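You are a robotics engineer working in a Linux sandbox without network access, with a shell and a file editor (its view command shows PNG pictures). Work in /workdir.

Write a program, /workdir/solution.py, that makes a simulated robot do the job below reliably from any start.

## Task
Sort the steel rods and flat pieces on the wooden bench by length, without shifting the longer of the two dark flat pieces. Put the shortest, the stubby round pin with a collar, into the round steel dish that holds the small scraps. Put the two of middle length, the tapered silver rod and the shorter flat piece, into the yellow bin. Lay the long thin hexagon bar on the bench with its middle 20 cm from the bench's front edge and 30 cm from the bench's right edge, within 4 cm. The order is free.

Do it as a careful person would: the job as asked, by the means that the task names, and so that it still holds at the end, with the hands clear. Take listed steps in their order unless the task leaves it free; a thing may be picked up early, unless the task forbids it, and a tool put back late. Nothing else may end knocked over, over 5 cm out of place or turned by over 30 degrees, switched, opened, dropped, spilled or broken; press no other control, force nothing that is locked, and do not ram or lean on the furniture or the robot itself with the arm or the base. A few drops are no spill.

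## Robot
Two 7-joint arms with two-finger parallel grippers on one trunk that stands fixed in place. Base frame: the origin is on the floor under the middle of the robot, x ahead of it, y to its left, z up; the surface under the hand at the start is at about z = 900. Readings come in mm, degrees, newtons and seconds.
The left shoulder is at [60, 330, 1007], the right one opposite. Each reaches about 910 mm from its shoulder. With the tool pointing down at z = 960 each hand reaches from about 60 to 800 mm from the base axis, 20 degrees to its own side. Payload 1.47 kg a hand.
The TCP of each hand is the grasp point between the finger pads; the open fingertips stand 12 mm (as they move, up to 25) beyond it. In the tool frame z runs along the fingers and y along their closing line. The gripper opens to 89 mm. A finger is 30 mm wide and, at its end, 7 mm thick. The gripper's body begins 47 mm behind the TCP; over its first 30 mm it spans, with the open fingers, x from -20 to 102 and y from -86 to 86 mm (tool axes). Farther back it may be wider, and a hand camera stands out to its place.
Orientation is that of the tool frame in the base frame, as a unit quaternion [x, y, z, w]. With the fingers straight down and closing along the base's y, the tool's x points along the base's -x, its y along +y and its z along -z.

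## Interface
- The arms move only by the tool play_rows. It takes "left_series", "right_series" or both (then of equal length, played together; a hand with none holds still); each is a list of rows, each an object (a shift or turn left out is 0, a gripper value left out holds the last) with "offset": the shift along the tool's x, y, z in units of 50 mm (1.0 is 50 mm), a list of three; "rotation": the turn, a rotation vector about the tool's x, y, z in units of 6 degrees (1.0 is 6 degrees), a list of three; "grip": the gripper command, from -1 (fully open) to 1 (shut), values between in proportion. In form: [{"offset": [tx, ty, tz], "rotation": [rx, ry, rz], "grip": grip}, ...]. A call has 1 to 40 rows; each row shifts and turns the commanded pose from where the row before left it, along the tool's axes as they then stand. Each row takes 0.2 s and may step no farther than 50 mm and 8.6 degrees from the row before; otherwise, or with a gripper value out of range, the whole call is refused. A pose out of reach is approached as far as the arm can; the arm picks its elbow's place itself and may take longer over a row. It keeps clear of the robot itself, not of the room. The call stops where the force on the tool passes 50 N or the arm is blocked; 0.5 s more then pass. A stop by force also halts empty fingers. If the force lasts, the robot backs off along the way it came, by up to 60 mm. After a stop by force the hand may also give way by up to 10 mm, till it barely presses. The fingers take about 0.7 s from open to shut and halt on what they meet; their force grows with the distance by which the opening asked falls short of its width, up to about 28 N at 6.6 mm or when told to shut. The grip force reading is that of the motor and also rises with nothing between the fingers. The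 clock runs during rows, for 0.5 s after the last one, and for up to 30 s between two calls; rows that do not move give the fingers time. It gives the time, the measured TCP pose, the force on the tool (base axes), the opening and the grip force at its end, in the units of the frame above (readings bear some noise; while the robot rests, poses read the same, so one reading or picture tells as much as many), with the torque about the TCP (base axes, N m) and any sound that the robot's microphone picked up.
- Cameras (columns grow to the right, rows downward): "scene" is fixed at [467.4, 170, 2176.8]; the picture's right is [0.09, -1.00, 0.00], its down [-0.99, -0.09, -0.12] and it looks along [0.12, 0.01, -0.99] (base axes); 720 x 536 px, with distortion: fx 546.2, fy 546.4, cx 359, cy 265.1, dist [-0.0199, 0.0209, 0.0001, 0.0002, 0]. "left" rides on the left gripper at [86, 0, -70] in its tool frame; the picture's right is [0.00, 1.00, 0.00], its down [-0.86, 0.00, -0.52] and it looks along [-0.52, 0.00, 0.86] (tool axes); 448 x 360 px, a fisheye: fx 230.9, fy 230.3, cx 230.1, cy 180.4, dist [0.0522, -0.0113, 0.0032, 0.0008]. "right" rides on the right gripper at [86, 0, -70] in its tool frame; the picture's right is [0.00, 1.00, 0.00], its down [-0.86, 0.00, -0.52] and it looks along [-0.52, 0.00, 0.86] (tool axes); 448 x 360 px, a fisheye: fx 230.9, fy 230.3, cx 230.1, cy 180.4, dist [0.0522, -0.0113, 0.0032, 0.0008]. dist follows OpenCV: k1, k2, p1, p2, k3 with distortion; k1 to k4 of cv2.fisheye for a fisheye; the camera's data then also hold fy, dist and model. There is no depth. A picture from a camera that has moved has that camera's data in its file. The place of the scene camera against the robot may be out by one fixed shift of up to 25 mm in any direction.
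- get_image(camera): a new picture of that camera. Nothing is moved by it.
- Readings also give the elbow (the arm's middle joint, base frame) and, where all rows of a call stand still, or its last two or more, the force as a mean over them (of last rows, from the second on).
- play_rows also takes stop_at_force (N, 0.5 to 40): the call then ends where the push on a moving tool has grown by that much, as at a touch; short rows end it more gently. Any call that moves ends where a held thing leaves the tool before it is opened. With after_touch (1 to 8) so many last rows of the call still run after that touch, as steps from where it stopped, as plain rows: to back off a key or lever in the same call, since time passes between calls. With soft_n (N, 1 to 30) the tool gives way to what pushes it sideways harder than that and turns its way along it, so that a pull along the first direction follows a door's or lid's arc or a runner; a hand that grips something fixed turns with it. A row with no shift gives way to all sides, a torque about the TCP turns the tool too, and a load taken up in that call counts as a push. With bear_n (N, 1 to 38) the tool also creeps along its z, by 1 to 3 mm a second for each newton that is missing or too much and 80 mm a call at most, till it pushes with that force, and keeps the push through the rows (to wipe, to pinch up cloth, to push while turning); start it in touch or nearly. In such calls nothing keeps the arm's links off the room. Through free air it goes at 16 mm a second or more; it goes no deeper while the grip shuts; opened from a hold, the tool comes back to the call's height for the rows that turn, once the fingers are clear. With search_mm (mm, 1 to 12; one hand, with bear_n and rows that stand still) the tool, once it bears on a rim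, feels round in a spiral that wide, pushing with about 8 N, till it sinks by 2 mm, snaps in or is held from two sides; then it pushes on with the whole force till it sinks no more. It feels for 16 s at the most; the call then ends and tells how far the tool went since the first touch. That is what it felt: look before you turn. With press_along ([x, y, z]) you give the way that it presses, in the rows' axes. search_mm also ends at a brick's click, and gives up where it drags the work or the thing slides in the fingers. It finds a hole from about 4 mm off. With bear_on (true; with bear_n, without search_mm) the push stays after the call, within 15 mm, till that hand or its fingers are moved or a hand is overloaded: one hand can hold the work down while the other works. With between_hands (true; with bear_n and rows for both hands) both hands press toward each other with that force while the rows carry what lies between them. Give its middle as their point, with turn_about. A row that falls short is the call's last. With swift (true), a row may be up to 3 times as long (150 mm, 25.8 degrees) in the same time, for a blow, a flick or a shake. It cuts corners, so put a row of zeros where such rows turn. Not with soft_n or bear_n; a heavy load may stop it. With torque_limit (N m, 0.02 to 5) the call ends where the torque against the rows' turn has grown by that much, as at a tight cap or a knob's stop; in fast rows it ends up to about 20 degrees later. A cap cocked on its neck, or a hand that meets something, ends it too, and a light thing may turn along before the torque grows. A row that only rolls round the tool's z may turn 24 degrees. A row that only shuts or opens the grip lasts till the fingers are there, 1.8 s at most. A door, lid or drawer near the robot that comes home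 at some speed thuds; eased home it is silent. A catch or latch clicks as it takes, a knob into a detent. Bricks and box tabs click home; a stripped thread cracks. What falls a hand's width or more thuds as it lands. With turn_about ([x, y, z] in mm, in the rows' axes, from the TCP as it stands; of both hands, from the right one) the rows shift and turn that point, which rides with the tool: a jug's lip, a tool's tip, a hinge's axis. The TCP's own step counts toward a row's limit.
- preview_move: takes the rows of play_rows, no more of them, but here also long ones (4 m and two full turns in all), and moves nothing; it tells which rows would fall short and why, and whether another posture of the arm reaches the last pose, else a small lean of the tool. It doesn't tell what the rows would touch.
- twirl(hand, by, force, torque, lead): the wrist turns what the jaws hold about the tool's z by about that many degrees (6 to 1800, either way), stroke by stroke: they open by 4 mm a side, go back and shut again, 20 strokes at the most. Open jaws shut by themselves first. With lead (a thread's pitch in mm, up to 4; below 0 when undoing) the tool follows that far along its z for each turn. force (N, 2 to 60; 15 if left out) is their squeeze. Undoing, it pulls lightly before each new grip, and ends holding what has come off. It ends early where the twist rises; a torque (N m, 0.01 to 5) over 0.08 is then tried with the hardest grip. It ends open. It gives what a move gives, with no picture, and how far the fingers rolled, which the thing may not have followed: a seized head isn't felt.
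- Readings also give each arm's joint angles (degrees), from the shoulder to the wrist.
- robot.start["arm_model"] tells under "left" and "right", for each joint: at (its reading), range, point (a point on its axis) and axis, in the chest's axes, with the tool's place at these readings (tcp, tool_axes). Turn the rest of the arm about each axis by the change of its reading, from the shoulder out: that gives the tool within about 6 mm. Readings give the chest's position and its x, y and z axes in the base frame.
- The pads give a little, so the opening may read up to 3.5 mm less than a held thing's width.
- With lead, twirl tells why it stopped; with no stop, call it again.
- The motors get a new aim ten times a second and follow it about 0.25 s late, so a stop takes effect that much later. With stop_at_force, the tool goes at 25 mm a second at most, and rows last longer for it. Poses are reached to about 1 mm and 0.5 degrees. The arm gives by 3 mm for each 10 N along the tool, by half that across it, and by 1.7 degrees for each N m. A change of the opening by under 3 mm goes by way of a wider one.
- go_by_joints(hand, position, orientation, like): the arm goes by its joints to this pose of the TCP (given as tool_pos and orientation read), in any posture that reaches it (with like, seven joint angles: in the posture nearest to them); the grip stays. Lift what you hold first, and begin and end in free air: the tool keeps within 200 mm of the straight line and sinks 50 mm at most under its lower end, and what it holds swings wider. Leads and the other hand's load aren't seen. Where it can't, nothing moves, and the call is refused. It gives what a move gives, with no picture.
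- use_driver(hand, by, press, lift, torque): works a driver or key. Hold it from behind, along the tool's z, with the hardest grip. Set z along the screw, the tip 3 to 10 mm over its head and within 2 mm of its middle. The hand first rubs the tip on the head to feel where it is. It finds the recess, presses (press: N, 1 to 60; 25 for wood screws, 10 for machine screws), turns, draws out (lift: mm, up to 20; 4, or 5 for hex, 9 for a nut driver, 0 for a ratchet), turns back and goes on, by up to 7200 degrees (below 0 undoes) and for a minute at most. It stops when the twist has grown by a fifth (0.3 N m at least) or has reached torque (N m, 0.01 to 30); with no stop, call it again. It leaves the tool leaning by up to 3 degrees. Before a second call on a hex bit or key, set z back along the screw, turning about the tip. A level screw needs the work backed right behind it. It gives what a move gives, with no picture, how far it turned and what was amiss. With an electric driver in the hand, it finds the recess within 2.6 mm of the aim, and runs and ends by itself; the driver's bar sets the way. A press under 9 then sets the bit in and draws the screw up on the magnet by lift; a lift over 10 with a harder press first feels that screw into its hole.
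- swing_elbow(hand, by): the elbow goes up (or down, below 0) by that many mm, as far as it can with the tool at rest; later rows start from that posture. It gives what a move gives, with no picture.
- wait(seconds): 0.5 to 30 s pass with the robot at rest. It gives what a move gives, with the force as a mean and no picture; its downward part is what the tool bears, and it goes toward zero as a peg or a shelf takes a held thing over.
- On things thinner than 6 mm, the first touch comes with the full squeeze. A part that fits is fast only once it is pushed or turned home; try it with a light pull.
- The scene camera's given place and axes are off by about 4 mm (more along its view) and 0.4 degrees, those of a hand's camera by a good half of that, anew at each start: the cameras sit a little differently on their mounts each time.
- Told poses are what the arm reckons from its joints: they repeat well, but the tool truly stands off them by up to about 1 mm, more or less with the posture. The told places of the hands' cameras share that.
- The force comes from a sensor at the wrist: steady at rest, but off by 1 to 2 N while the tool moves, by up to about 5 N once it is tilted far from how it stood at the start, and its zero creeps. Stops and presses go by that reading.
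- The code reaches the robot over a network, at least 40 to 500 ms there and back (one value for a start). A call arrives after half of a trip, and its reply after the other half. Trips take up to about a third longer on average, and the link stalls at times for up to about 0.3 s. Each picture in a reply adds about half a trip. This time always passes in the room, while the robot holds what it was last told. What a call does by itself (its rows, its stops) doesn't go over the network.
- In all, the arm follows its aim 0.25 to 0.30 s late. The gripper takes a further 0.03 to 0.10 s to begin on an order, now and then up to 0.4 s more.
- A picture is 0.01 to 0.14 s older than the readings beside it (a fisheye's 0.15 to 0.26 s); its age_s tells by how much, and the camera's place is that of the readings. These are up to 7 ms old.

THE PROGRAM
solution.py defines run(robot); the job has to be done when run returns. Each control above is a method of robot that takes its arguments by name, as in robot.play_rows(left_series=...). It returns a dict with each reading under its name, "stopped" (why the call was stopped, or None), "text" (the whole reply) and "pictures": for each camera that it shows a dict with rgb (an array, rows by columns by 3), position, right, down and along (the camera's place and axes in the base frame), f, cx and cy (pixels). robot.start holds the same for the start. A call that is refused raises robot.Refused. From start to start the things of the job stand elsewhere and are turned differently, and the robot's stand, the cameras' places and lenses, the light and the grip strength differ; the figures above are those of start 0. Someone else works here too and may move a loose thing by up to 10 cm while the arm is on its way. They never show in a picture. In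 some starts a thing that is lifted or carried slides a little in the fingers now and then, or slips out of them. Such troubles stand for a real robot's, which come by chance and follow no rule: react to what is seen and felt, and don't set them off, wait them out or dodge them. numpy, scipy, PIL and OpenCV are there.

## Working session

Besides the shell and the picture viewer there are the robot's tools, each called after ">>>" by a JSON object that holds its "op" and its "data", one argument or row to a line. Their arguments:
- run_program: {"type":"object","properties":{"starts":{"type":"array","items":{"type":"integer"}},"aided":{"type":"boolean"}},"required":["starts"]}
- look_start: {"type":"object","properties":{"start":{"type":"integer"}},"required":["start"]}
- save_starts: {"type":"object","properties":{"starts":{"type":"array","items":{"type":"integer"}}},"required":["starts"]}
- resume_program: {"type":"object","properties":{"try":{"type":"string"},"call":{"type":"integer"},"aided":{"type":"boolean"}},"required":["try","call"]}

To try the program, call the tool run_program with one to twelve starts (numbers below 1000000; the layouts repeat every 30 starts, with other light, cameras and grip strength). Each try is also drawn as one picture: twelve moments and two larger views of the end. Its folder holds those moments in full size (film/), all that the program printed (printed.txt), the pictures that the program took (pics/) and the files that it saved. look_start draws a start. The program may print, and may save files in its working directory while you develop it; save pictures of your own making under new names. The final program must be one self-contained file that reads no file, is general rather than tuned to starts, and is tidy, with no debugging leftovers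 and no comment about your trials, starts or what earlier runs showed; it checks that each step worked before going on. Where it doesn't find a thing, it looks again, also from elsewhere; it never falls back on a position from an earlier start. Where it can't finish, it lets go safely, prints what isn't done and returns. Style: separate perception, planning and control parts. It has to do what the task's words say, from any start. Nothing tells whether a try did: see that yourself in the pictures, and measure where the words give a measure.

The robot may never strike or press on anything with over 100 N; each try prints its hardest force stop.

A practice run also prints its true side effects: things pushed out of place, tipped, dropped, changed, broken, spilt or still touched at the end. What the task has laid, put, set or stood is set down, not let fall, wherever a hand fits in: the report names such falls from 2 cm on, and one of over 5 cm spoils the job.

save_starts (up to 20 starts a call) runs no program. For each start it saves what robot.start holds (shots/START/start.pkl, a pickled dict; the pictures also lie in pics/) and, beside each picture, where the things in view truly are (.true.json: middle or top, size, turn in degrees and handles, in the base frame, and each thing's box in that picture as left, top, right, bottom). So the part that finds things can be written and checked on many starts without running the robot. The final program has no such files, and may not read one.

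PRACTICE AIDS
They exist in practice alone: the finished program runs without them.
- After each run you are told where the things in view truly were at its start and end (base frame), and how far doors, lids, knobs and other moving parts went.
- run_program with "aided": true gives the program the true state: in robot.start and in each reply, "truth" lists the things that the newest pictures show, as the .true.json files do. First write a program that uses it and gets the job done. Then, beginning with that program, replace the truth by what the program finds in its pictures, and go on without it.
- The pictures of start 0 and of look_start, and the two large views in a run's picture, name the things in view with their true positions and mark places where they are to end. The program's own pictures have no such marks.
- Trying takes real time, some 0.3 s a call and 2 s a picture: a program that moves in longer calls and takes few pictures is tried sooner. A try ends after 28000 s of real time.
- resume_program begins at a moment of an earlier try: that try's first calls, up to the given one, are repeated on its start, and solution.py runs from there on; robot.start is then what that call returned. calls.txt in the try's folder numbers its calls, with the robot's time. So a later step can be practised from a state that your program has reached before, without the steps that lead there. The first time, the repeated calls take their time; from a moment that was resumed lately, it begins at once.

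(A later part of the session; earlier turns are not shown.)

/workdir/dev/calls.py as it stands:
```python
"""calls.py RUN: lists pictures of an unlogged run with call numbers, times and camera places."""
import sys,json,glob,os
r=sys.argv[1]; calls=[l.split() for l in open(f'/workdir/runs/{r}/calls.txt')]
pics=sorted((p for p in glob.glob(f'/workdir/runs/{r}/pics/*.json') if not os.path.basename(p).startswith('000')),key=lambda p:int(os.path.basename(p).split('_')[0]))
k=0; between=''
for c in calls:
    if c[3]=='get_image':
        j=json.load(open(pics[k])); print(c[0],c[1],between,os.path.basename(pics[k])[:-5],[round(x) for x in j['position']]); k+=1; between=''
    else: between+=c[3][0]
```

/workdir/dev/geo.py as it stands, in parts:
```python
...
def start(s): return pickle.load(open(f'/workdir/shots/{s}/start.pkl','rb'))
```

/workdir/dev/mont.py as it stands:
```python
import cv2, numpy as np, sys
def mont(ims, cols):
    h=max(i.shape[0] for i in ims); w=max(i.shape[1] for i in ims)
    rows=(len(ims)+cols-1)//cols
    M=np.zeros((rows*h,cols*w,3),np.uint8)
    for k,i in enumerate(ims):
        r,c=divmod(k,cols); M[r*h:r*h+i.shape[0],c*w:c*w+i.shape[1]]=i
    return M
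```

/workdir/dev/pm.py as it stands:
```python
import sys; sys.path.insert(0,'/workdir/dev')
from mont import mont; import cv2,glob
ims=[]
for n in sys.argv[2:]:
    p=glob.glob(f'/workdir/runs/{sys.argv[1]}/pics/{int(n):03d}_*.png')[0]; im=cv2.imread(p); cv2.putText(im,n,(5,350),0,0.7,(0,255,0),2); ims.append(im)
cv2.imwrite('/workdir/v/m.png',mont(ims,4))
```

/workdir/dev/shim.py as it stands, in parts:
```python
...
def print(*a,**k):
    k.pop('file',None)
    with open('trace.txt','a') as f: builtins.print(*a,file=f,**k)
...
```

>>> {"op": "run_program", "data": {
  "starts": [85,86,88,89,90,91,92,93,94,95,96,97]
}}

```text
start 85: the program ran to its end; ended at 435 s after 223 calls; force stops 0; side effects: none; picture: runs/035_start85/film.png
truly, at the start (base frame, mm): locating pin middle [696.0, 18.0, 955.0], turned -98.0 degrees; scrap dish middle [848.0, 188.0, 921.0], turned -40.0 degrees; drift pin middle [599.0, 269.0, 914.0], turned 8.0 degrees; offcut bin middle [555.0, 474.0, 962.0], turned -148.0 degrees; sawn flat bar middle [553.0, 59.0, 912.0], turned -90.0 degrees; hexagon bar middle [511.0, -187.0, 910.0], turned 91.0 degrees; fitting bench top top [625.0, 30.0, 900.0], turned -90.0 degrees; flat bar middle [520.0, 90.0, 904.0], turned 180.0 degrees
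truly, at the end (base frame, mm): locating pin middle [846.0, 189.0, 969.0], turned -71.0 degrees; scrap dish middle [848.0, 188.0, 921.0], turned -40.0 degrees; drift pin middle [555.0, 477.0, 928.0], turned -58.0 degrees; offcut bin middle [556.0, 473.0, 962.0], turned -148.0 degrees; sawn flat bar middle [557.0, 472.0, 909.0], turned 122.0 degrees; hexagon bar middle [495.0, -296.0, 910.0], turned 91.0 degrees; fitting bench top top [625.0, 30.0, 900.0], turned -90.0 degrees; flat bar middle [520.0, 90.0, 904.0], turned 180.0 degrees; vice jaw middle [305.0, 770.0, 970.0], slid to -0.0 (shut 0.0, open 80.0); vice screw bar middle [230.0, 770.0, 946.0], turned to -0.0 degrees (shut 0.0, open 200.0)
truly, parts that move: vice jaw slides from 0 (shut) to 80 (open) mm: -0 at the start, -0 to -0 on the way, -0 at the end; vice screw bar turns from 0 (shut) to 200 (open) degrees: -0 at the start, -0 to -0 on the way, -0 at the end
Looking again: the shorter flat piece was not met as planned.
Done: the collared pin is at its goal.
Done: the shorter flat piece is at its goal.
Done: the tapered rod is at its goal.
Done: the hexagon bar is at its goal.

start 86: the program ran to its end; ended at 570 s after 294 calls; force stops 0; side effects: none; picture: runs/035_start86/film.png
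truly, at the start (base frame, mm): locating pin middle [809.0, 326.0, 955.0], turned 4.0 degrees; scrap dish middle [775.0, 146.0, 921.0], turned 178.0 degrees; drift pin middle [628.0, 271.0, 914.0], turned 91.0 degrees; offcut bin middle [385.0, 493.0, 962.0], turned 174.0 degrees; sawn flat bar middle [553.0, 59.0, 912.0], turned -90.0 degrees; hexagon bar middle [520.0, -90.0, 910.0], turned 180.0 degrees; fitting bench top top [625.0, 30.0, 900.0], turned -90.0 degrees; flat bar middle [520.0, 90.0, 904.0], turned 180.0 degrees; vice jaw middle [305.0, 770.0, 970.0], slid to -0.0 (shut 0.0, open 80.0); vice screw bar middle [230.0, 770.0, 946.0], turned to -0.0 degrees (shut 0.0, open 200.0)
truly, at the end (base frame, mm): locating pin middle [775.0, 145.0, 969.0], turned -45.0 degrees; scrap dish middle [775.0, 146.0, 921.0], turned 178.0 degrees; drift pin middle [384.0, 497.0, 928.0], turned 85.0 degrees; offcut bin middle [386.0, 490.0, 962.0], turned 174.0 degrees; sawn flat bar middle [389.0, 490.0, 909.0], turned 84.0 degrees; hexagon bar middle [497.0, -296.0, 910.0], turned 135.0 degrees; fitting bench top top [625.0, 30.0, 900.0], turned -90.0 degrees; flat bar middle [520.0, 90.0, 904.0], turned 180.0 degrees; vice jaw middle [305.0, 770.0, 970.0], slid to -0.0 (shut 0.0, open 80.0); vice screw bar middle [230.0, 770.0, 946.0], turned to -0.0 degrees (shut 0.0, open 200.0)
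truly, parts that move: vice jaw slides from 0 (shut) to 80 (open) mm: -0 at the start, -0 to -0 on the way, -0 at the end; vice screw bar turns from 0 (shut) to 200 (open) degrees: -0 at the start, -0 to -0 on the way, -0 at the end
Looking again: the tapered rod has slipped from the fingers.
Looking again: the hexagon bar has slipped from the fingers.
Done: the collared pin is at its goal.
Done: the shorter flat piece is at its goal.
Done: the tapered rod is at its goal.
Done: the hexagon bar is at its goal.

start 88: the program ran to its end; ended at 580 s after 259 calls; force stops 0; side effects: sawn flat bar was let fall 2 cm into its place; picture: runs/035_start88/film.png
truly, at the start (base frame, mm): locating pin middle [490.0, 220.0, 955.0], turned 101.0 degrees; scrap dish middle [802.0, 192.0, 921.0], turned -98.0 degrees; drift pin middle [400.0, 70.0, 914.0], turned -90.0 degrees; offcut bin middle [554.0, 393.0, 962.0], turned 177.0 degrees; sawn flat bar middle [503.0, 9.0, 912.0], turned -90.0 degrees; hexagon bar middle [467.0, -233.0, 910.0], turned -153.0 degrees; fitting bench top top [575.0, -20.0, 900.0], turned -90.0 degrees; flat bar middle [470.0, 40.0, 904.0], turned 180.0 degrees; lid middle [750.0, -60.0, 1019.0], turned 180.0 degrees
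truly, at the end (base frame, mm): locating pin middle [801.0, 191.0, 969.0], turned 118.0 degrees; scrap dish middle [802.0, 192.0, 921.0], turned -98.0 degrees; drift pin middle [602.0, 342.0, 928.0], turned 86.0 degrees; offcut bin middle [591.0, 346.0, 962.0], turned 177.0 degrees; sawn flat bar middle [594.0, 345.0, 909.0], turned 86.0 degrees; hexagon bar middle [449.0, -345.0, 910.0], turned -138.0 degrees; fitting bench top top [575.0, -20.0, 900.0], turned -90.0 degrees; flat bar middle [470.0, 40.0, 904.0], turned 180.0 degrees; vice jaw middle [255.0, 720.0, 970.0], slid to -0.0 (shut 0.0, open 80.0); vice screw bar middle [180.0, 720.0, 946.0], turned to -0.0 degrees (shut 0.0, open 200.0)
truly, parts that move: vice jaw slides from 0 (shut) to 80 (open) mm: -0 at the start, -0 to -0 on the way, -0 at the end; vice screw bar turns from 0 (shut) to 200 (open) degrees: -0 at the start, -0 to -0 on the way, -0 at the end
Looking again: the collared pin was not met as planned.
Looking again: the tapered rod is not seen as it was set down.
Done: the collared pin is at its goal.
Done: the shorter flat piece is at its goal.
Done: the tapered rod is at its goal.
Done: the hexagon bar is at its goal.

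start 89: the program ran to its end; ended at 451 s after 213 calls; force stops 0; side effects: none; picture: runs/035_start89/film.png
truly, at the start (base frame, mm): locating pin middle [664.0, 325.0, 955.0], turned -94.0 degrees; scrap dish middle [790.0, 224.0, 921.0], turned 88.0 degrees; drift pin middle [371.0, 275.0, 914.0], turned -61.0 degrees; offcut bin middle [507.0, 518.0, 962.0], turned -124.0 degrees; sawn flat bar middle [503.0, 109.0, 912.0], turned -90.0 degrees; hexagon bar middle [470.0, -40.0, 910.0], turned 180.0 degrees; fitting bench top top [575.0, 80.0, 900.0], turned -90.0 degrees; flat bar middle [470.0, 140.0, 904.0], turned 180.0 degrees
truly, at the end (base frame, mm): locating pin middle [788.0, 224.0, 969.0], turned -105.0 degrees; scrap dish middle [790.0, 224.0, 921.0], turned 88.0 degrees; drift pin middle [509.0, 519.0, 928.0], turned -34.0 degrees; offcut bin middle [508.0, 520.0, 962.0], turned -124.0 degrees; sawn flat bar middle [509.0, 523.0, 909.0], turned 146.0 degrees; hexagon bar middle [448.0, -247.0, 910.0], turned -135.0 degrees; fitting bench top top [575.0, 80.0, 900.0], turned -90.0 degrees; flat bar middle [470.0, 140.0, 904.0], turned 180.0 degrees; vice jaw middle [255.0, 820.0, 970.0], slid to -0.0 (shut 0.0, open 80.0); vice screw bar middle [180.0, 820.0, 946.0], turned to -0.0 degrees (shut 0.0, open 200.0)
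truly, parts that move: vice jaw slides from 0 (shut) to 80 (open) mm: -0 at the start, -0 to -0 on the way, -0 at the end; vice screw bar turns from 0 (shut) to 200 (open) degrees: -0 at the start, -0 to -0 on the way, -0 at the end
Looking again: the collared pin is not where it was.
Done: the collared pin is at its goal.
Done: the shorter flat piece is at its goal.
Done: the tapered rod is at its goal.
Done: the hexagon bar is at its goal.

start 90: the program ran to its end; ended at 530 s after 279 calls; force stops 0; side effects: none; picture: runs/035_start90/film.png
truly, at the start (base frame, mm): locating pin middle [565.0, 280.0, 955.0], turned 102.0 degrees; scrap dish middle [866.0, 313.0, 921.0], turned -173.0 degrees; drift pin middle [320.0, 375.0, 914.0], turned 87.0 degrees; offcut bin middle [561.0, 608.0, 962.0], turned 148.0 degrees; sawn flat bar middle [553.0, 109.0, 912.0], turned -90.0 degrees; hexagon bar middle [501.0, -133.0, 910.0], turned -158.0 degrees; fitting bench top top [625.0, 80.0, 900.0], turned -90.0 degrees; flat bar middle [520.0, 140.0, 904.0], turned -180.0 degrees
truly, at the end (base frame, mm): locating pin middle [865.0, 313.0, 969.0], turned 145.0 degrees; scrap dish middle [866.0, 313.0, 921.0], turned -173.0 degrees; drift pin middle [560.0, 607.0, 928.0], turned 57.0 degrees; offcut bin middle [561.0, 608.0, 962.0], turned 147.0 degrees; sawn flat bar middle [560.0, 607.0, 909.0], turned 58.0 degrees; hexagon bar middle [498.0, -249.0, 910.0], turned -143.0 degrees; fitting bench top top [625.0, 80.0, 900.0], turned -90.0 degrees; flat bar middle [520.0, 140.0, 904.0], turned 180.0 degrees; vice jaw middle [305.0, 820.0, 970.0], slid to -0.0 (shut 0.0, open 80.0); vice screw bar middle [230.0, 820.0, 946.0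], turned to -0.0 degrees (shut 0.0, open 200.0)
truly, parts that move: vice jaw slides from 0 (shut) to 80 (open) mm: -0 at the start, -0 to -0 on the way, -0 at the end; vice screw bar turns from 0 (shut) to 200 (open) degrees: -0 at the start, -0 to -0 on the way, -0 at the end
Looking again: the collared pin does not sit well in the fingers.
Note: the collared pin is not seen as it was set down.
Looking again: the hexagon bar is not where it was.
Done: the collared pin is at its goal.
Done: the shorter flat piece is at its goal.
Done: the tapered rod is at its goal.
Done: the hexagon bar is at its goal.

start 91: the program ran to its end; ended at 380 s after 173 calls; force stops 0; side effects: none; picture: runs/035_start91/film.png
truly, at the start (base frame, mm): locating pin middle [384.0, 316.0, 955.0], turned -65.0 degrees; scrap dish middle [731.0, 265.0, 921.0], turned -93.0 degrees; drift pin middle [599.0, 321.0, 914.0], turned 100.0 degrees; offcut bin middle [402.0, 509.0, 962.0], turned -123.0 degrees; sawn flat bar middle [503.0, 109.0, 912.0], turned -90.0 degrees; hexagon bar middle [470.0, -40.0, 910.0], turned 180.0 degrees; fitting bench top top [575.0, 80.0, 900.0], turned -90.0 degrees; flat bar middle [470.0, 140.0, 904.0], turned 180.0 degrees
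truly, at the end (base frame, mm): locating pin middle [730.0, 266.0, 969.0], turned -114.0 degrees; scrap dish middle [731.0, 265.0, 921.0], turned -93.0 degrees; drift pin middle [405.0, 506.0, 928.0], turned 147.0 degrees; offcut bin middle [406.0, 506.0, 962.0], turned -123.0 degrees; sawn flat bar middle [406.0, 506.0, 909.0], turned 147.0 degrees; hexagon bar middle [447.0, -249.0, 910.0], turned 135.0 degrees; fitting bench top top [575.0, 80.0, 900.0], turned -90.0 degrees; flat bar middle [470.0, 140.0, 904.0], turned 180.0 degrees; vice jaw middle [255.0, 820.0, 970.0], slid to -0.0 (shut 0.0, open 80.0); vice screw bar middle [180.0, 820.0, 946.0], turned to -0.0 degrees (shut 0.0, open 200.0)
truly, parts that move: vice jaw slides from 0 (shut) to 80 (open) mm: -0 at the start, -0 to -0 on the way, -0 at the end; vice screw bar turns from 0 (shut) to 200 (open) degrees: -0 at the start, -0 to -0 on the way, -0 at the end
Done: the collared pin is at its goal.
Done: the shorter flat piece is at its goal.
Done: the tapered rod is at its goal.
Done: the hexagon bar is at its goal.

start 92: the program ran to its end; ended at 421 s after 216 calls; force stops 0; side effects: none; picture: runs/035_start92/film.png
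truly, at the start (base frame, mm): locating pin middle [727.0, 138.0, 955.0], turned 7.0 degrees; scrap dish middle [910.0, 146.0, 921.0], turned 163.0 degrees; drift pin middle [550.0, 70.0, 914.0], turned -90.0 degrees; offcut bin middle [569.0, 362.0, 962.0], turned 2.0 degrees; sawn flat bar middle [653.0, 9.0, 912.0], turned -90.0 degrees; hexagon bar middle [620.0, -140.0, 910.0], turned 180.0 degrees; fitting bench top top [725.0, -20.0, 900.0], turned -90.0 degrees; flat bar middle [620.0, 40.0, 904.0], turned 180.0 degrees
truly, at the end (base frame, mm): locating pin middle [910.0, 146.0, 969.0], turned 23.0 degrees; scrap dish middle [910.0, 146.0, 921.0], turned 163.0 degrees; drift pin middle [570.0, 362.0, 928.0], turned -87.0 degrees; offcut bin middle [569.0, 368.0, 962.0], turned 3.0 degrees; sawn flat bar middle [571.0, 370.0, 909.0], turned -87.0 degrees; hexagon bar middle [598.0, -351.0, 910.0], turned -135.0 degrees; fitting bench top top [725.0, -20.0, 900.0], turned -90.0 degrees; flat bar middle [620.0, 40.0, 904.0], turned 180.0 degrees; vice screw bar middle [330.0, 720.0, 946.0], turned to -0.0 degrees (shut 0.0, open 200.0); vice jaw middle [405.0, 720.0, 970.0], slid to -0.0 (shut 0.0, open 80.0)
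truly, parts that move: vice screw bar turns from 0 (shut) to 200 (open) degrees: -0 at the start, -0 to -0 on the way, -0 at the end; vice jaw slides from 0 (shut) to 80 (open) mm: -0 at the start, -0 to -0 on the way, -0 at the end
Looking again: the shorter flat piece has slipped from the fingers.
Done: the collared pin is at its goal.
Done: the shorter flat piece is at its goal.
Done: the tapered rod is at its goal.
Done: the hexagon bar is at its goal.

start 93: the program ran to its end; ended at 472 s after 249 calls; force stops 0; side effects: none; picture: runs/035_start93/film.png
truly, at the start (base frame, mm): locating pin middle [549.0, 25.0, 955.0], turned -20.0 degrees; scrap dish middle [684.0, 210.0, 921.0], turned 81.0 degrees; drift pin middle [246.0, 254.0, 914.0], turned -71.0 degrees; offcut bin middle [343.0, 510.0, 962.0], turned 83.0 degrees; sawn flat bar middle [403.0, 59.0, 912.0], turned -90.0 degrees; hexagon bar middle [370.0, -90.0, 910.0], turned 180.0 degrees; fitting bench top top [475.0, 30.0, 900.0], turned -90.0 degrees; flat bar middle [370.0, 90.0, 904.0], turned 180.0 degrees; lid middle [650.0, -10.0, 1019.0], turned 180.0 degrees; tin of primer middle [650.0, -10.0, 958.0], turned 180.0 degrees
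truly, at the end (base frame, mm): locating pin middle [682.0, 209.0, 969.0], turned -35.0 degrees; scrap dish middle [684.0, 210.0, 921.0], turned 81.0 degrees; drift pin middle [339.0, 513.0, 928.0], turned -8.0 degrees; offcut bin middle [341.0, 512.0, 962.0], turned 82.0 degrees; sawn flat bar middle [340.0, 513.0, 909.0], turned -7.0 degrees; hexagon bar middle [352.0, -301.0, 910.0], turned -135.0 degrees; fitting bench top top [475.0, 30.0, 900.0], turned -90.0 degrees; flat bar middle [370.0, 90.0, 904.0], turned 180.0 degrees; vice jaw middle [155.0, 770.0, 970.0], slid to -0.0 (shut 0.0, open 80.0); vice screw bar middle [80.0, 770.0, 946.0], turned to -0.0 degrees (shut 0.0, open 200.0)
truly, parts that move: vice jaw slides from 0 (shut) to 80 (open) mm: -0 at the start, -0 to -0 on the way, -0 at the end; vice screw bar turns from 0 (shut) to 200 (open) degrees: -0 at the start, -0 to -0 on the way, -0 at the end
Looking again: the yellow bin is not where it was.
Done: the collared pin is at its goal.
Done: the shorter flat piece is at its goal.
Done: the tapered rod is at its goal.
Done: the hexagon bar is at its goal.

start 94: the program ran to its end; ended at 374 s after 197 calls; force stops 0; side effects: none; picture: runs/035_start94/film.png
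truly, at the start (base frame, mm): locating pin middle [565.0, 284.0, 955.0], turned 94.0 degrees; scrap dish middle [830.0, 121.0, 921.0], turned 87.0 degrees; drift pin middle [420.0, 183.0, 914.0], turned -115.0 degrees; offcut bin middle [561.0, 430.0, 962.0], turned 73.0 degrees; sawn flat bar middle [603.0, 9.0, 912.0], turned -90.0 degrees; hexagon bar middle [570.0, -140.0, 910.0], turned 180.0 degrees; fitting bench top top [675.0, -20.0, 900.0], turned -90.0 degrees; flat bar middle [570.0, 40.0, 904.0], turned 180.0 degrees
truly, at the end (base frame, mm): locating pin middle [827.0, 121.0, 969.0], turned 71.0 degrees; scrap dish middle [830.0, 121.0, 921.0], turned 87.0 degrees; drift pin middle [563.0, 432.0, 928.0], turned -17.0 degrees; offcut bin middle [562.0, 431.0, 962.0], turned 73.0 degrees; sawn flat bar middle [563.0, 431.0, 909.0], turned -17.0 degrees; hexagon bar middle [547.0, -347.0, 910.0], turned -135.0 degrees; fitting bench top top [675.0, -20.0, 900.0], turned -90.0 degrees; flat bar middle [570.0, 40.0, 904.0], turned 180.0 degrees; vice jaw middle [355.0, 720.0, 970.0], slid to -0.0 (shut 0.0, open 80.0); vice screw bar middle [280.0, 720.0, 946.0], turned to -0.0 degrees (shut 0.0, open 200.0)
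truly, parts that move: vice jaw slides from 0 (shut) to 80 (open) mm: -0 at the start, -0 to -0 on the way, -0 at the end; vice screw bar turns from 0 (shut) to 200 (open) degrees: -0 at the start, -0 to -0 on the way, -0 at the end
Done: the collared pin is at its goal.
Done: the shorter flat piece is at its goal.
Done: the tapered rod is at its goal.
Done: the hexagon bar is at its goal.

start 95: the program ran to its end; ended at 340 s after 159 calls; force stops 0; side effects: none; picture: runs/035_start95/film.png
truly, at the start (base frame, mm): locating pin middle [574.0, 293.0, 955.0], turned 157.0 degrees; scrap dish middle [784.0, 180.0, 921.0], turned -112.0 degrees; drift pin middle [298.0, 237.0, 914.0], turned -58.0 degrees; offcut bin middle [448.0, 494.0, 962.0], turned -77.0 degrees; sawn flat bar middle [503.0, 59.0, 912.0], turned -90.0 degrees; hexagon bar middle [470.0, -90.0, 910.0], turned -180.0 degrees; fitting bench top top [575.0, 30.0, 900.0], turned -90.0 degrees; flat bar middle [470.0, 90.0, 904.0], turned -180.0 degrees
truly, at the end (base frame, mm): locating pin middle [783.0, 181.0, 969.0], turned 174.0 degrees; scrap dish middle [784.0, 180.0, 921.0], turned -112.0 degrees; drift pin middle [452.0, 497.0, 928.0], turned 13.0 degrees; offcut bin middle [449.0, 496.0, 962.0], turned -77.0 degrees; sawn flat bar middle [451.0, 497.0, 909.0], turned 13.0 degrees; hexagon bar middle [446.0, -296.0, 910.0], turned 135.0 degrees; fitting bench top top [575.0, 30.0, 900.0], turned -90.0 degrees; flat bar middle [470.0, 90.0, 904.0], turned -180.0 degrees; vice jaw middle [255.0, 770.0, 970.0], slid to -0.0 (shut 0.0, open 80.0); vice screw bar middle [180.0, 770.0, 946.0], turned to -0.0 degrees (shut 0.0, open 200.0)
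truly, parts that move: vice jaw slides from 0 (shut) to 80 (open) mm: -0 at the start, -0 to -0 on the way, -0 at the end; vice screw bar turns from 0 (shut) to 200 (open) degrees: -0 at the start, -0 to -0 on the way, -0 at the end
Done: the collared pin is at its goal.
Done: the shorter flat piece is at its goal.
Done: the tapered rod is at its goal.
Done: the hexagon bar is at its goal.

start 96: the program ran to its end; ended at 483 s after 231 calls; force stops 0; side effects: none; picture: runs/035_start96/film.png
truly, at the start (base frame, mm): locating pin middle [451.0, 334.0, 955.0], turned 24.0 degrees; scrap dish middle [773.0, 232.0, 921.0], turned -122.0 degrees; drift pin middle [351.0, 296.0, 914.0], turned -84.0 degrees; offcut bin middle [408.0, 541.0, 962.0], turned 98.0 degrees; sawn flat bar middle [453.0, 109.0, 912.0], turned -90.0 degrees; hexagon bar middle [420.0, -40.0, 910.0], turned 180.0 degrees; fitting bench top top [525.0, 80.0, 900.0], turned -90.0 degrees; flat bar middle [420.0, 140.0, 904.0], turned 180.0 degrees
truly, at the end (base frame, mm): locating pin middle [769.0, 232.0, 969.0], turned -1.0 degrees; scrap dish middle [773.0, 232.0, 921.0], turned -122.0 degrees; drift pin middle [410.0, 541.0, 928.0], turned 8.0 degrees; offcut bin middle [409.0, 541.0, 962.0], turned 98.0 degrees; sawn flat bar middle [410.0, 542.0, 909.0], turned 9.0 degrees; hexagon bar middle [402.0, -249.0, 910.0], turned 135.0 degrees; fitting bench top top [525.0, 80.0, 900.0], turned -90.0 degrees; flat bar middle [420.0, 140.0, 904.0], turned 180.0 degrees; vice jaw middle [205.0, 820.0, 970.0], slid to -0.0 (shut 0.0, open 80.0)
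truly, parts that move: vice jaw slides from 0 (shut) to 80 (open) mm: -0 at the start, -0 to -0 on the way, -0 at the end; vice screw bar turns from 0 (shut) to 200 (open) degrees: -0 at the start, -0 to -0 on the way, -0 at the end
Looking again: the collared pin is not where it was.
Done: the collared pin is at its goal.
Done: the shorter flat piece is at its goal.
Done: the tapered rod is at its goal.
Done: the hexagon bar is at its goal.

start 97: the program ran to its end; ended at 541 s after 259 calls; force stops 0; side effects: none; picture: runs/035_start97/film.png
truly, at the start (base frame, mm): locating pin middle [686.0, 397.0, 955.0], turned -174.0 degrees; scrap dish middle [845.0, 222.0, 921.0], turned 85.0 degrees; drift pin middle [346.0, 311.0, 914.0], turned 114.0 degrees; offcut bin middle [552.0, 433.0, 962.0], turned 173.0 degrees; sawn flat bar middle [553.0, 59.0, 912.0], turned -90.0 degrees; hexagon bar middle [520.0, -90.0, 910.0], turned -180.0 degrees; fitting bench top top [625.0, 30.0, 900.0], turned -90.0 degrees; flat bar middle [520.0, 90.0, 904.0], turned -180.0 degrees; vice jaw middle [305.0, 770.0, 970.0], slid to -0.0 (shut 0.0, open 80.0); vice screw bar middle [230.0, 770.0, 946.0], turned to -0.0 degrees (shut 0.0, open 200.0)
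truly, at the end (base frame, mm): locating pin middle [845.0, 223.0, 969.0], turned 147.0 degrees; scrap dish middle [845.0, 222.0, 921.0], turned 85.0 degrees; drift pin middle [551.0, 439.0, 928.0], turned 83.0 degrees; offcut bin middle [552.0, 432.0, 962.0], turned 173.0 degrees; sawn flat bar middle [553.0, 430.0, 909.0], turned 84.0 degrees; hexagon bar middle [498.0, -298.0, 910.0], turned -135.0 degrees; fitting bench top top [625.0, 30.0, 900.0], turned -90.0 degrees; flat bar middle [520.0, 90.0, 904.0], turned -180.0 degrees; vice jaw middle [305.0, 770.0, 970.0], slid to -0.0 (shut 0.0, open 80.0); vice screw bar middle [230.0, 770.0, 946.0], turned to -0.0 degrees (shut 0.0, open 200.0)
truly, parts that move: vice jaw slides from 0 (shut) to 80 (open) mm: -0 at the start, -0 to -0 on the way, -0 at the end; vice screw bar turns from 0 (shut) to 200 (open) degrees: -0 at the start, -0 to -0 on the way, -0 at the end
Looking again: the collared pin has slipped from the fingers.
Done: the collared pin is at its goal.
Done: the shorter flat piece is at its goal.
Done: the tapered rod is at its goal.
Done: the hexagon bar is at its goal.
```

```bash
cd /workdir; python dev/calls.py 035_start88 | sed -n 7,70p
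```

```text
27 44.3 gggg 034_left [644, 150, 1219]
30 48.5 gg 038_left [644, 459, 1220]
35 84.6 ggpp 045_left [449, 212, 1112]
37 90.6 p 048_left [500, 220, 1050]
42 98.4 ppgp 054_left [434, 100, 1279]
45 103.0 gg 058_left [434, 409, 1279]
48 106.8 gg 061_left [630, 99, 1218]
51 110.2 gg 065_left [629, 409, 1219]
53 113.2 g 067_left [491, 221, 1169]
55 115.4 g 070_left [414, 240, 1168]
60 124.6 gggg 076_right [432, -200, 1280]
63 129.1 gg 079_right [432, -500, 1280]
66 134.3 gg 083_right [627, -201, 1221]
69 137.7 gg 087_right [628, -502, 1221]
72 142.5 gg 090_right [441, 157, 1170]
80 187.7 gggggpp 100_left [449, 220, 1112]
82 194.8 p 102_left [499, 219, 1051]
85 198.9 pp 106_left [500, 218, 1092]
90 211.0 pppp 112_left [699, 164, 1107]
98 230.5 pppwppp 121_left [698, 162, 1108]
105 244.5 pgggpp 129_left [503, -90, 1060]
107 249.2 p 132_left [505, -91, 996]
110 253.2 pp 135_left [505, -90, 1036]
118 273.1 ppgppgp 144_left [598, 406, 1205]
123 287.1 ppwp 150_left [599, 404, 1205]
128 300.1 ppwp 156_left [598, 407, 1204]
134 315.1 pwppp 162_left [599, 431, 1184]
141 329.1 ggggpp 170_left [401, 15, 1053]
143 333.4 p 172_left [404, 16, 988]
146 337.4 pp 176_left [404, 16, 1028]
154 357.5 pppppgp 185_left [598, 395, 1136]
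159 363.5 ppwp 190_left [597, 394, 1136]
171 385.6 pppwpwpwppp 203_left [597, 393, 1136]
175 391.4 ggp 207_left [448, 150, 1280]
178 395.4 gg 210_left [448, 459, 1279]
181 398.9 gg 214_left [644, 149, 1219]
184 402.4 gg 217_left [644, 460, 1219]
186 404.4 g 219_left [594, 341, 1170]
189 409.0 gp 222_left [514, 339, 1169]
194 417.8 gggg 227_right [448, -150, 1280]
197 422.3 gg 231_right [447, -449, 1280]
200 426.7 gg 234_right [641, -150, 1220]
202 429.8 g 236_right [642, -450, 1220]
206 438.5 ggp 240_right [580, 262, 1170]
211 478.7 ggpp 246_right [541, -194, 1062]
213 483.1 p 248_right [541, -196, 997]
216 487.1 pp 251_right [541, -196, 1037]
218 490.0 p 253_right [511, -290, 1041]
228 506.1 ppwppwppp 264_right [510, -289, 1062]
233 513.0 pggp 269_right [432, -199, 1281]
236 516.9 gg 272_right [432, -500, 1281]
239 521.4 gg 275_right [626, -200, 1221]
242 525.6 gg 279_right [628, -499, 1220]
248 535.3 ggggg 285_left [434, 100, 1280]
251 539.8 gg 288_left [434, 409, 1279]
254 544.9 gg 291_left [629, 100, 1219]
257 549.1 gg 294_left [629, 408, 1220]
```

View /workdir/runs/035_start88/film.png

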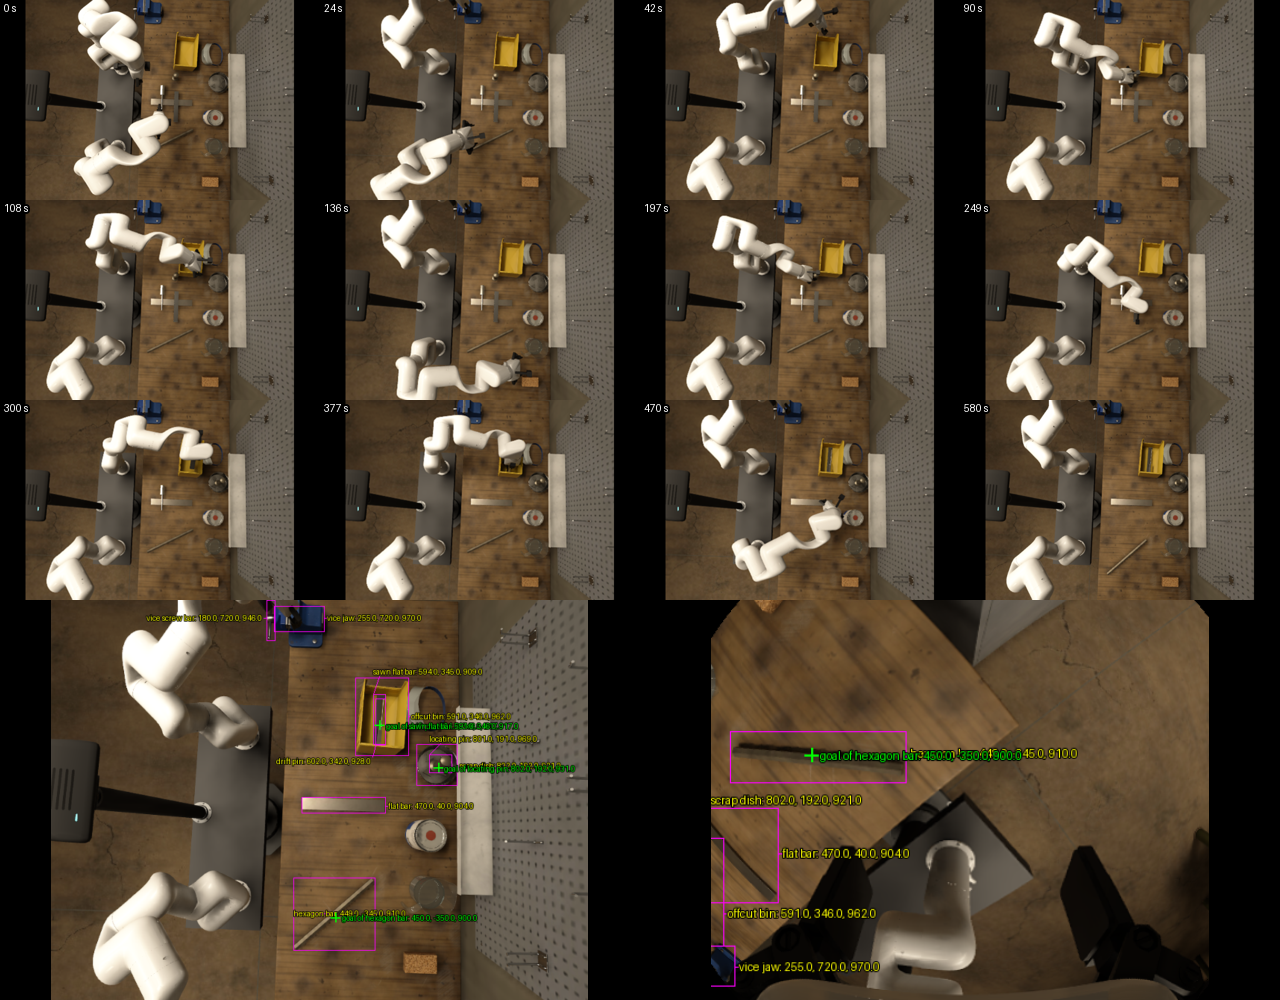

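```bash
cd /workdir; python dev/pm.py 035_start88 129 135 144 150 156 162 185 190 203 210 219 222; awk '$1>=110 && $1<=171' runs/035_start88/calls.txt | tr '\n' ';'; cat /tmp/stub.py; sed -n 30,200p dev/shim.py
```

```text
110 253.2 s get_image;111 256.6 s play_rows;112 259.8 s play_rows;113 261.2 s go_by_joints;114 264.4 s play_rows;115 267.6 s play_rows;116 269.0 s go_by_joints;117 272.8 s play_rows;118 273.1 s get_image;119 274.4 s play_rows;120 281.4 s play_rows;121 282.6 s wait;122 286.6 s play_rows;123 287.1 s get_image;124 288.5 s play_rows;125 294.8 s play_rows;126 296.1 s wait;127 299.5 s play_rows;128 300.1 s get_image;129 307.7 s play_rows;130 308.9 s wait;131 310.2 s play_rows;132 311.4 s play_rows;133 314.8 s play_rows;134 315.1 s get_image;135 318.5 s go_by_joints;136 320.3 s go_by_joints;137 322.0 s go_by_joints;138 323.7 s go_by_joints;139 327.5 s play_rows;140 328.8 s play_rows;141 329.1 s get_image;142 333.1 s play_rows;143 333.4 s get_image;144 335.1 s play_rows;145 337.1 s play_rows;146 337.4 s get_image;147 339.3 s play_rows;148 342.5 s play_rows;149 345.8 s play_rows;150 348.9 s play_rows;151 352.0 s play_rows;152 353.4 s go_by_joints;153 357.2 s play_rows;154 357.5 s get_image;155 358.8 s play_rows;156 360.5 s play_rows;157 361.8 s wait;158 363.0 s play_rows;159 363.5 s get_image;160 364.9 s play_rows;161 370.4 s play_rows;162 373.1 s play_rows;163 374.4 s wait;164 375.4 s play_rows;165 376.7 s wait;166 377.8 s play_rows;167 379.0 s wait;168 381.1 s play_rows;169 382.3 s play_rows;170 385.3 s play_rows;171 385.6 s get_image;import sys
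sys.path.insert(0,'/workdir/dev')
from shim import make
run=make()
                s.truth[t['name']]=t
            if name=='get_image':
                r['pictures'][k['camera']]['truth']={t['name']:t for t in r.get('truth') or []}; r['pictures'][k['camera']]['call']=s.n; r['pictures'][k['camera']]['things']=r.get('truth')
                print(f"  #{s.n} picture {k['camera']}",*moved)
            else:
                s.last=r; h=k.get('hand') or ('left' if 'left_series' in k else 'right' if 'right_series' in k else s.h); s.h=h
                rows=k.get(h+'_series',[]); extra={a:b for a,b in k.items() if a in('stop_at_force','by','bear_n')}
                print(f"  #{s.n} t{r['t']} {name[:5]} {h[0]} n{len(rows)} {extra or ''} p{r[h+'_tool_pos']} w{r[h+'_width']} F{r[h+'_ft_force']} q{np.round(r[h+'_joint angles']).astype(int)}",(r['stopped'] or '')[:110],*moved,*[v for a,v in r.items() if 'sound' in a or 'hear' in a])
            return r
        return call

def make(prepare=None):
    g=load_src('p0_model','p1_perception','p2_plan','p3_control','p4_job'); log=[]; g['print']=both
    V=g['View']; init=V.__init__
    def keep(s,*a): init(s,*a); s.args=a
    V.__init__=keep
    S=g['Sight']; fits=[]; _fit=g['fit']
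    def spy_fit(*a,**k):
        m=_fit(*a,**k); fits.append((m.pose,m.support,m.length)); return m
    g['fit']=spy_fit
    def wrap(name):
        f=getattr(S,name)
        def call(s,views,*a):
            vs=views if isinstance(views,list) else [views]; t=time.process_time(); fits.clear()
            entry={'what':name,'views':[v.args for v in vs],'args':[tuple(x) if isinstance(x,tuple) else x for x in a],'before':dict(s.layout.poses),'corner':s.layout.corner,'mount':{k:list(v) for k,v in s.mount_errors.items()},'clutter':None}
            r=f(s,views,*a); entry['after']=dict(s.layout.poses); entry['result']=tuple(r) if isinstance(r,tuple) else r; log.append(entry)
            if name=='survey' and s.layout.clutter is not None: entry['clutter']=s.layout.clutter[2]<=0
            report(g,s.layout,entry,time.process_time()-t,len(log)-1,fits)
            return r
        setattr(S,name,call)
    for n in ('find_bench','survey','in_place','confirm','in_hand'): wrap(n)
    J=g['Job']; mp=J.move_piece
    def move_piece(s,plan):
        both('PLAN',plan.grasp.load.name,plan.side,'final' if plan.final else 'RELAY',round(plan.cost,2),'tilt',round(np.degrees(np.arccos(min(1,-plan.grasp.tool[2,2]))))); return mp(s,plan)
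    J.move_piece=move_piece
    H=g['Hand']; lv=H.lever
    def lever(s):
        r=lv(s); c=g['carry'](s.pose@s.load.hold,g['PIECES'][s.load.name].centre[None])[0]-s.pose[:3,3]
        print(f'    weight {s.weight():.2f} lever {r} expected {c[:2]}'); return r
    H.lever=lever
    td=J.touch_down
    def touch_down(s,*a):
        r=td(s,*a); print(f'    touch {r:.1f}'); return r
    J.touch_down=touch_down
    if prepare: prepare(g)
    def run(robot):
        try: g['run'](Spy(robot))
        except Exception: both(traceback.format_exc())
        pickle.dump(log,open('log.pkl','wb'))
    return run

def report(g,layout,entry,seconds,index,fits):
    T={}
    for v in entry['views']: T.update(v[0].get('truth',{}))
    T={NAMES[n]:true_pose(g,t) for n,t in T.items() if n in NAMES}
    mid=g['middle_of']
    def sup(p):
        near=[f for f in fits if g['apart'](f[0],p)[0]<6 and g['apart'](f[0],p)[1]<4]
        return f" s{max(f[1] for f in near):.2f}" if near else ''
    def say(n,p):
        return f"{n[:7]} {mid(n,p).round()} {g['bearing'](g['long_axis'](n,p)):.0f}/{np.degrees(np.arccos(min(1,p[2,2]))):.0f}"+sup(p)+(f" err{mid(n,p)-mid(n,T[n])}" if n in T else '')
    head=f"    [{index}] {entry['what']} {seconds:.1f}s"
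    if entry['what']=='find_bench': print(head,layout.corner)
    elif entry['what']=='in_hand': print(head,entry['result'][1][:3,3],'was',entry['args'][0][1][:3,3],say(entry['result'][0],entry['views'][0][2]@entry['result'][1]))
    elif entry['what']=='survey':
        print(head,len(entry['views']),'views; MISSING',[n for n in g['POSTURES'] if n not in layout.poses])
        for n,p in layout.poses.items(): print('       ',say(n,p))
    else:
        n=entry['args'][0]; print(head,entry['result'],say(n,layout.poses[n]) if n in layout.poses else n+' GONE')
```

View /workdir/v/m.png

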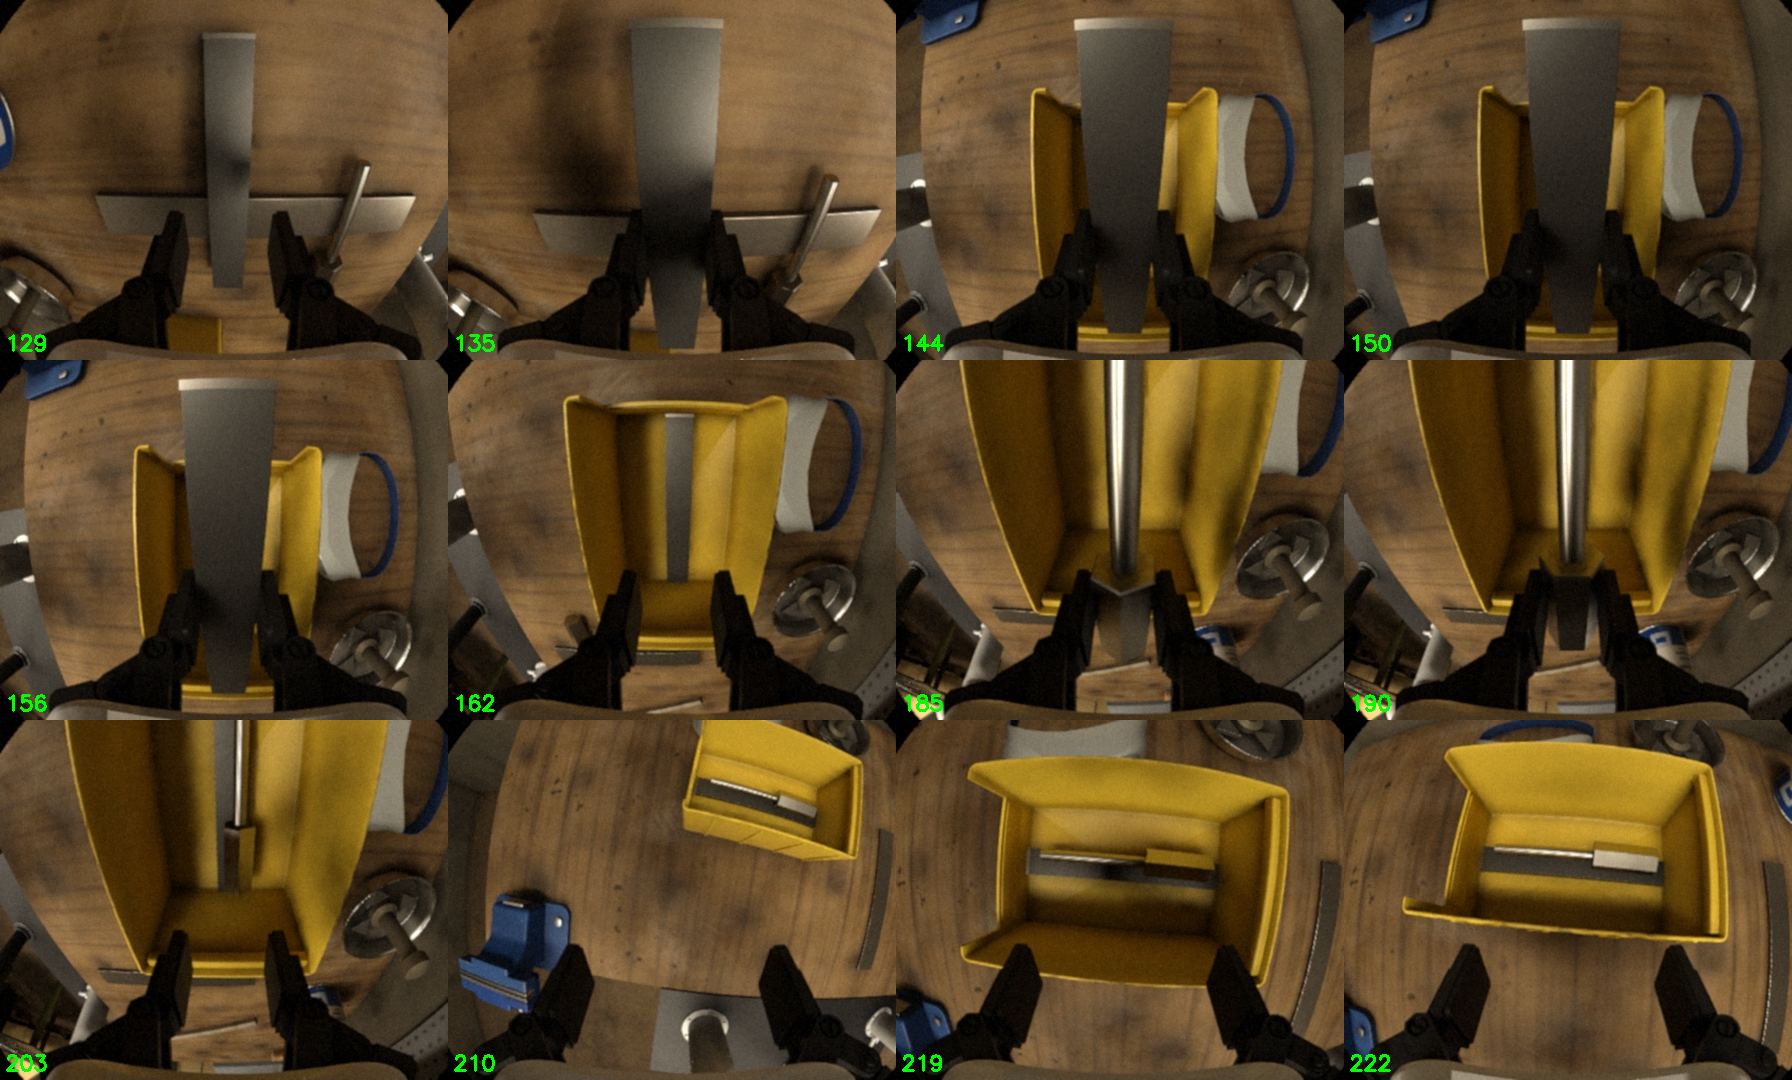

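```bash
cd /workdir; cat > solution.py <<'E'
def run(robot):
    print("\n".join(l for l in robot.start.get("text").splitlines() if not l.startswith(("right", "chest"))))
    print("stopped", robot.start.get("stopped"))
    r = robot.get_image(camera="left")
    for t in r.get("truth") or []:
        if t["name"] in ("offcut bin", "sawn flat bar", "safety goggles", "drift pin"):
            print(t["name"], t["centre"], t["yaw"], t["tilt"])
    robot.get_image(camera="scene")
E
```

```text
(no output)
```

>>> {"op": "resume_program", "data": {
  "try": "035_start88",
  "call": 120,
  "aided": true
}}

```text
start 88: the program ran to its end; ended at 282 s after 2 calls; force stops 0; side effects: burr bar is still touched; picture: runs/036_start88/film.png
truly, at the start (base frame, mm): locating pin middle [490.0, 220.0, 955.0], turned 101.0 degrees; scrap dish middle [802.0, 192.0, 921.0], turned -98.0 degrees; drift pin middle [400.0, 70.0, 914.0], turned -90.0 degrees; offcut bin middle [554.0, 393.0, 962.0], turned 177.0 degrees; sawn flat bar middle [503.0, 9.0, 912.0], turned -90.0 degrees; hexagon bar middle [467.0, -233.0, 910.0], turned -153.0 degrees; fitting bench top top [575.0, -20.0, 900.0], turned -90.0 degrees; flat bar middle [470.0, 40.0, 904.0], turned 180.0 degrees; lid middle [750.0, -60.0, 1019.0], turned 180.0 degrees
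truly, at the end (base frame, mm): locating pin middle [801.0, 191.0, 969.0], turned 118.0 degrees; scrap dish middle [802.0, 192.0, 921.0], turned -98.0 degrees; drift pin middle [400.0, 70.0, 914.0], turned -90.0 degrees; offcut bin middle [591.0, 347.0, 962.0], turned 177.0 degrees; sawn flat bar middle [594.0, 341.0, 945.0], turned 87.0 degrees; hexagon bar middle [467.0, -233.0, 910.0], turned -153.0 degrees; fitting bench top top [575.0, -20.0, 900.0], turned -90.0 degrees; flat bar middle [470.0, 40.0, 904.0], turned 180.0 degrees; safety goggles middle [760.0, 400.0, 937.0], turned -90.0 degrees; steel offcut middle [783.0, 219.0, 918.0], turned -98.0 degrees; steel offcut middle [775.0, 171.0, 918.0], turned -27.0 degrees; steel offcut middle [821.0, 164.0, 918.0], turned 112.0 degrees; tin of primer middle [750.0, -60.0, 958.0], turned 180.0 degrees; lid middle [750.0, -60.0, 1019.0], turned 180.0 degrees
truly, parts that move: vice jaw slides from 0 (shut) to 80 (open) mm: -0 at the start, -0 to -0 on the way, -0 at the end; vice screw bar turns from 0 (shut) to 200 (open) degrees: -0 at the start, -0 to -0 on the way, -0 at the end
t: 281.4
left_tool_pos: [593.5, 347.1, 967.9]
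left_orientation: [0.718, 0.677, 0.115, -0.11]
left_ft_force: [0.1, 0.4, -4.0]
left_torque: [-0.07, 0.02, 0.01]
left_width: 30.1
left_grip_force: 27.9
left_joint angles: [6.0, 12.4, -0.7, 102.7, -19.8, 66.9, 100.2]
left_elbow: [174.0, 319.1, 1282.0]
left joints allow a turn about the tool's z of: [280.0, -70.0]
stopped in row 31 (left hand): the force on the tool changed by as much as was asked; the commanded pose now lies on the row's line, as far along as the tool got
stopped stopped in row 31 (left hand): the force on the tool changed by as much as was asked; the commanded pose now lies on the row's line, as far along as the tool got
drift pin [400.0, 70.0, 914.0] -90.0 0
offcut bin [591.0, 347.0, 962.0] 177.0 0
sawn flat bar [593.0, 341.0, 945.0] 87.0 19
safety goggles [760.0, 400.0, 937.0] -90.0 1
```

>>> {"op": "resume_program", "data": {
  "try": "035_start88",
  "call": 129,
  "aided": true
}}

```text
start 88: the program ran to its end; ended at 308 s after 2 calls; force stops 0; side effects: burr bar is still touched; picture: runs/037_start88/film.png
truly, at the start (base frame, mm): locating pin middle [490.0, 220.0, 955.0], turned 101.0 degrees; scrap dish middle [802.0, 192.0, 921.0], turned -98.0 degrees; drift pin middle [400.0, 70.0, 914.0], turned -90.0 degrees; offcut bin middle [554.0, 393.0, 962.0], turned 177.0 degrees; sawn flat bar middle [503.0, 9.0, 912.0], turned -90.0 degrees; hexagon bar middle [467.0, -233.0, 910.0], turned -153.0 degrees; fitting bench top top [575.0, -20.0, 900.0], turned -90.0 degrees; flat bar middle [470.0, 40.0, 904.0], turned 180.0 degrees; lid middle [750.0, -60.0, 1019.0], turned 180.0 degrees
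truly, at the end (base frame, mm): locating pin middle [801.0, 191.0, 969.0], turned 118.0 degrees; scrap dish middle [802.0, 192.0, 921.0], turned -98.0 degrees; drift pin middle [400.0, 70.0, 914.0], turned -90.0 degrees; offcut bin middle [591.0, 346.0, 962.0], turned 177.0 degrees; sawn flat bar middle [592.0, 339.0, 954.0], turned 87.0 degrees; hexagon bar middle [467.0, -233.0, 910.0], turned -153.0 degrees; fitting bench top top [575.0, -20.0, 900.0], turned -90.0 degrees; flat bar middle [470.0, 40.0, 904.0], turned 180.0 degrees; safety goggles middle [760.0, 400.0, 937.0], turned -90.0 degrees; steel offcut middle [783.0, 219.0, 918.0], turned -98.0 degrees; steel offcut middle [775.0, 171.0, 918.0], turned -27.0 degrees; steel offcut middle [830.0, 215.0, 918.0], turned 42.0 degrees; steel offcut middle [821.0, 164.0, 918.0], turned 112.0 degrees; tin of primer middle [750.0, -60.0, 958.0], turned 180.0 degrees; lid middle [750.0, -60.0, 1019.0], turned 180.0 degrees
t: 306.9
left_tool_pos: [591.7, 344.0, 979.3]
left_orientation: [0.711, 0.675, 0.143, -0.134]
left_ft_force: [0.2, 0.6, -4.8]
left_torque: [-0.01, 0.05, 0.01]
left_width: 30.1
left_grip_force: 27.9
left_joint angles: [8.8, 12.1, -1.4, 101.9, -23.8, 69.5, 103.7]
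left_elbow: [172.0, 314.1, 1282.0]
left joints allow a turn about the tool's z of: [280.0, -70.0]
stopped in row 29 (left hand): the force on the tool changed by as much as was asked; the commanded pose now lies on the row's line, as far along as the tool got
stopped stopped in row 29 (left hand): the force on the tool changed by as much as was asked; the commanded pose now lies on the row's line, as far along as the tool got
drift pin [400.0, 70.0, 914.0] -90.0 0
offcut bin [591.0, 346.0, 962.0] 177.0 0
sawn flat bar [592.0, 339.0, 954.0] 87.0 24
safety goggles [760.0, 400.0, 937.0] -90.0 1
```

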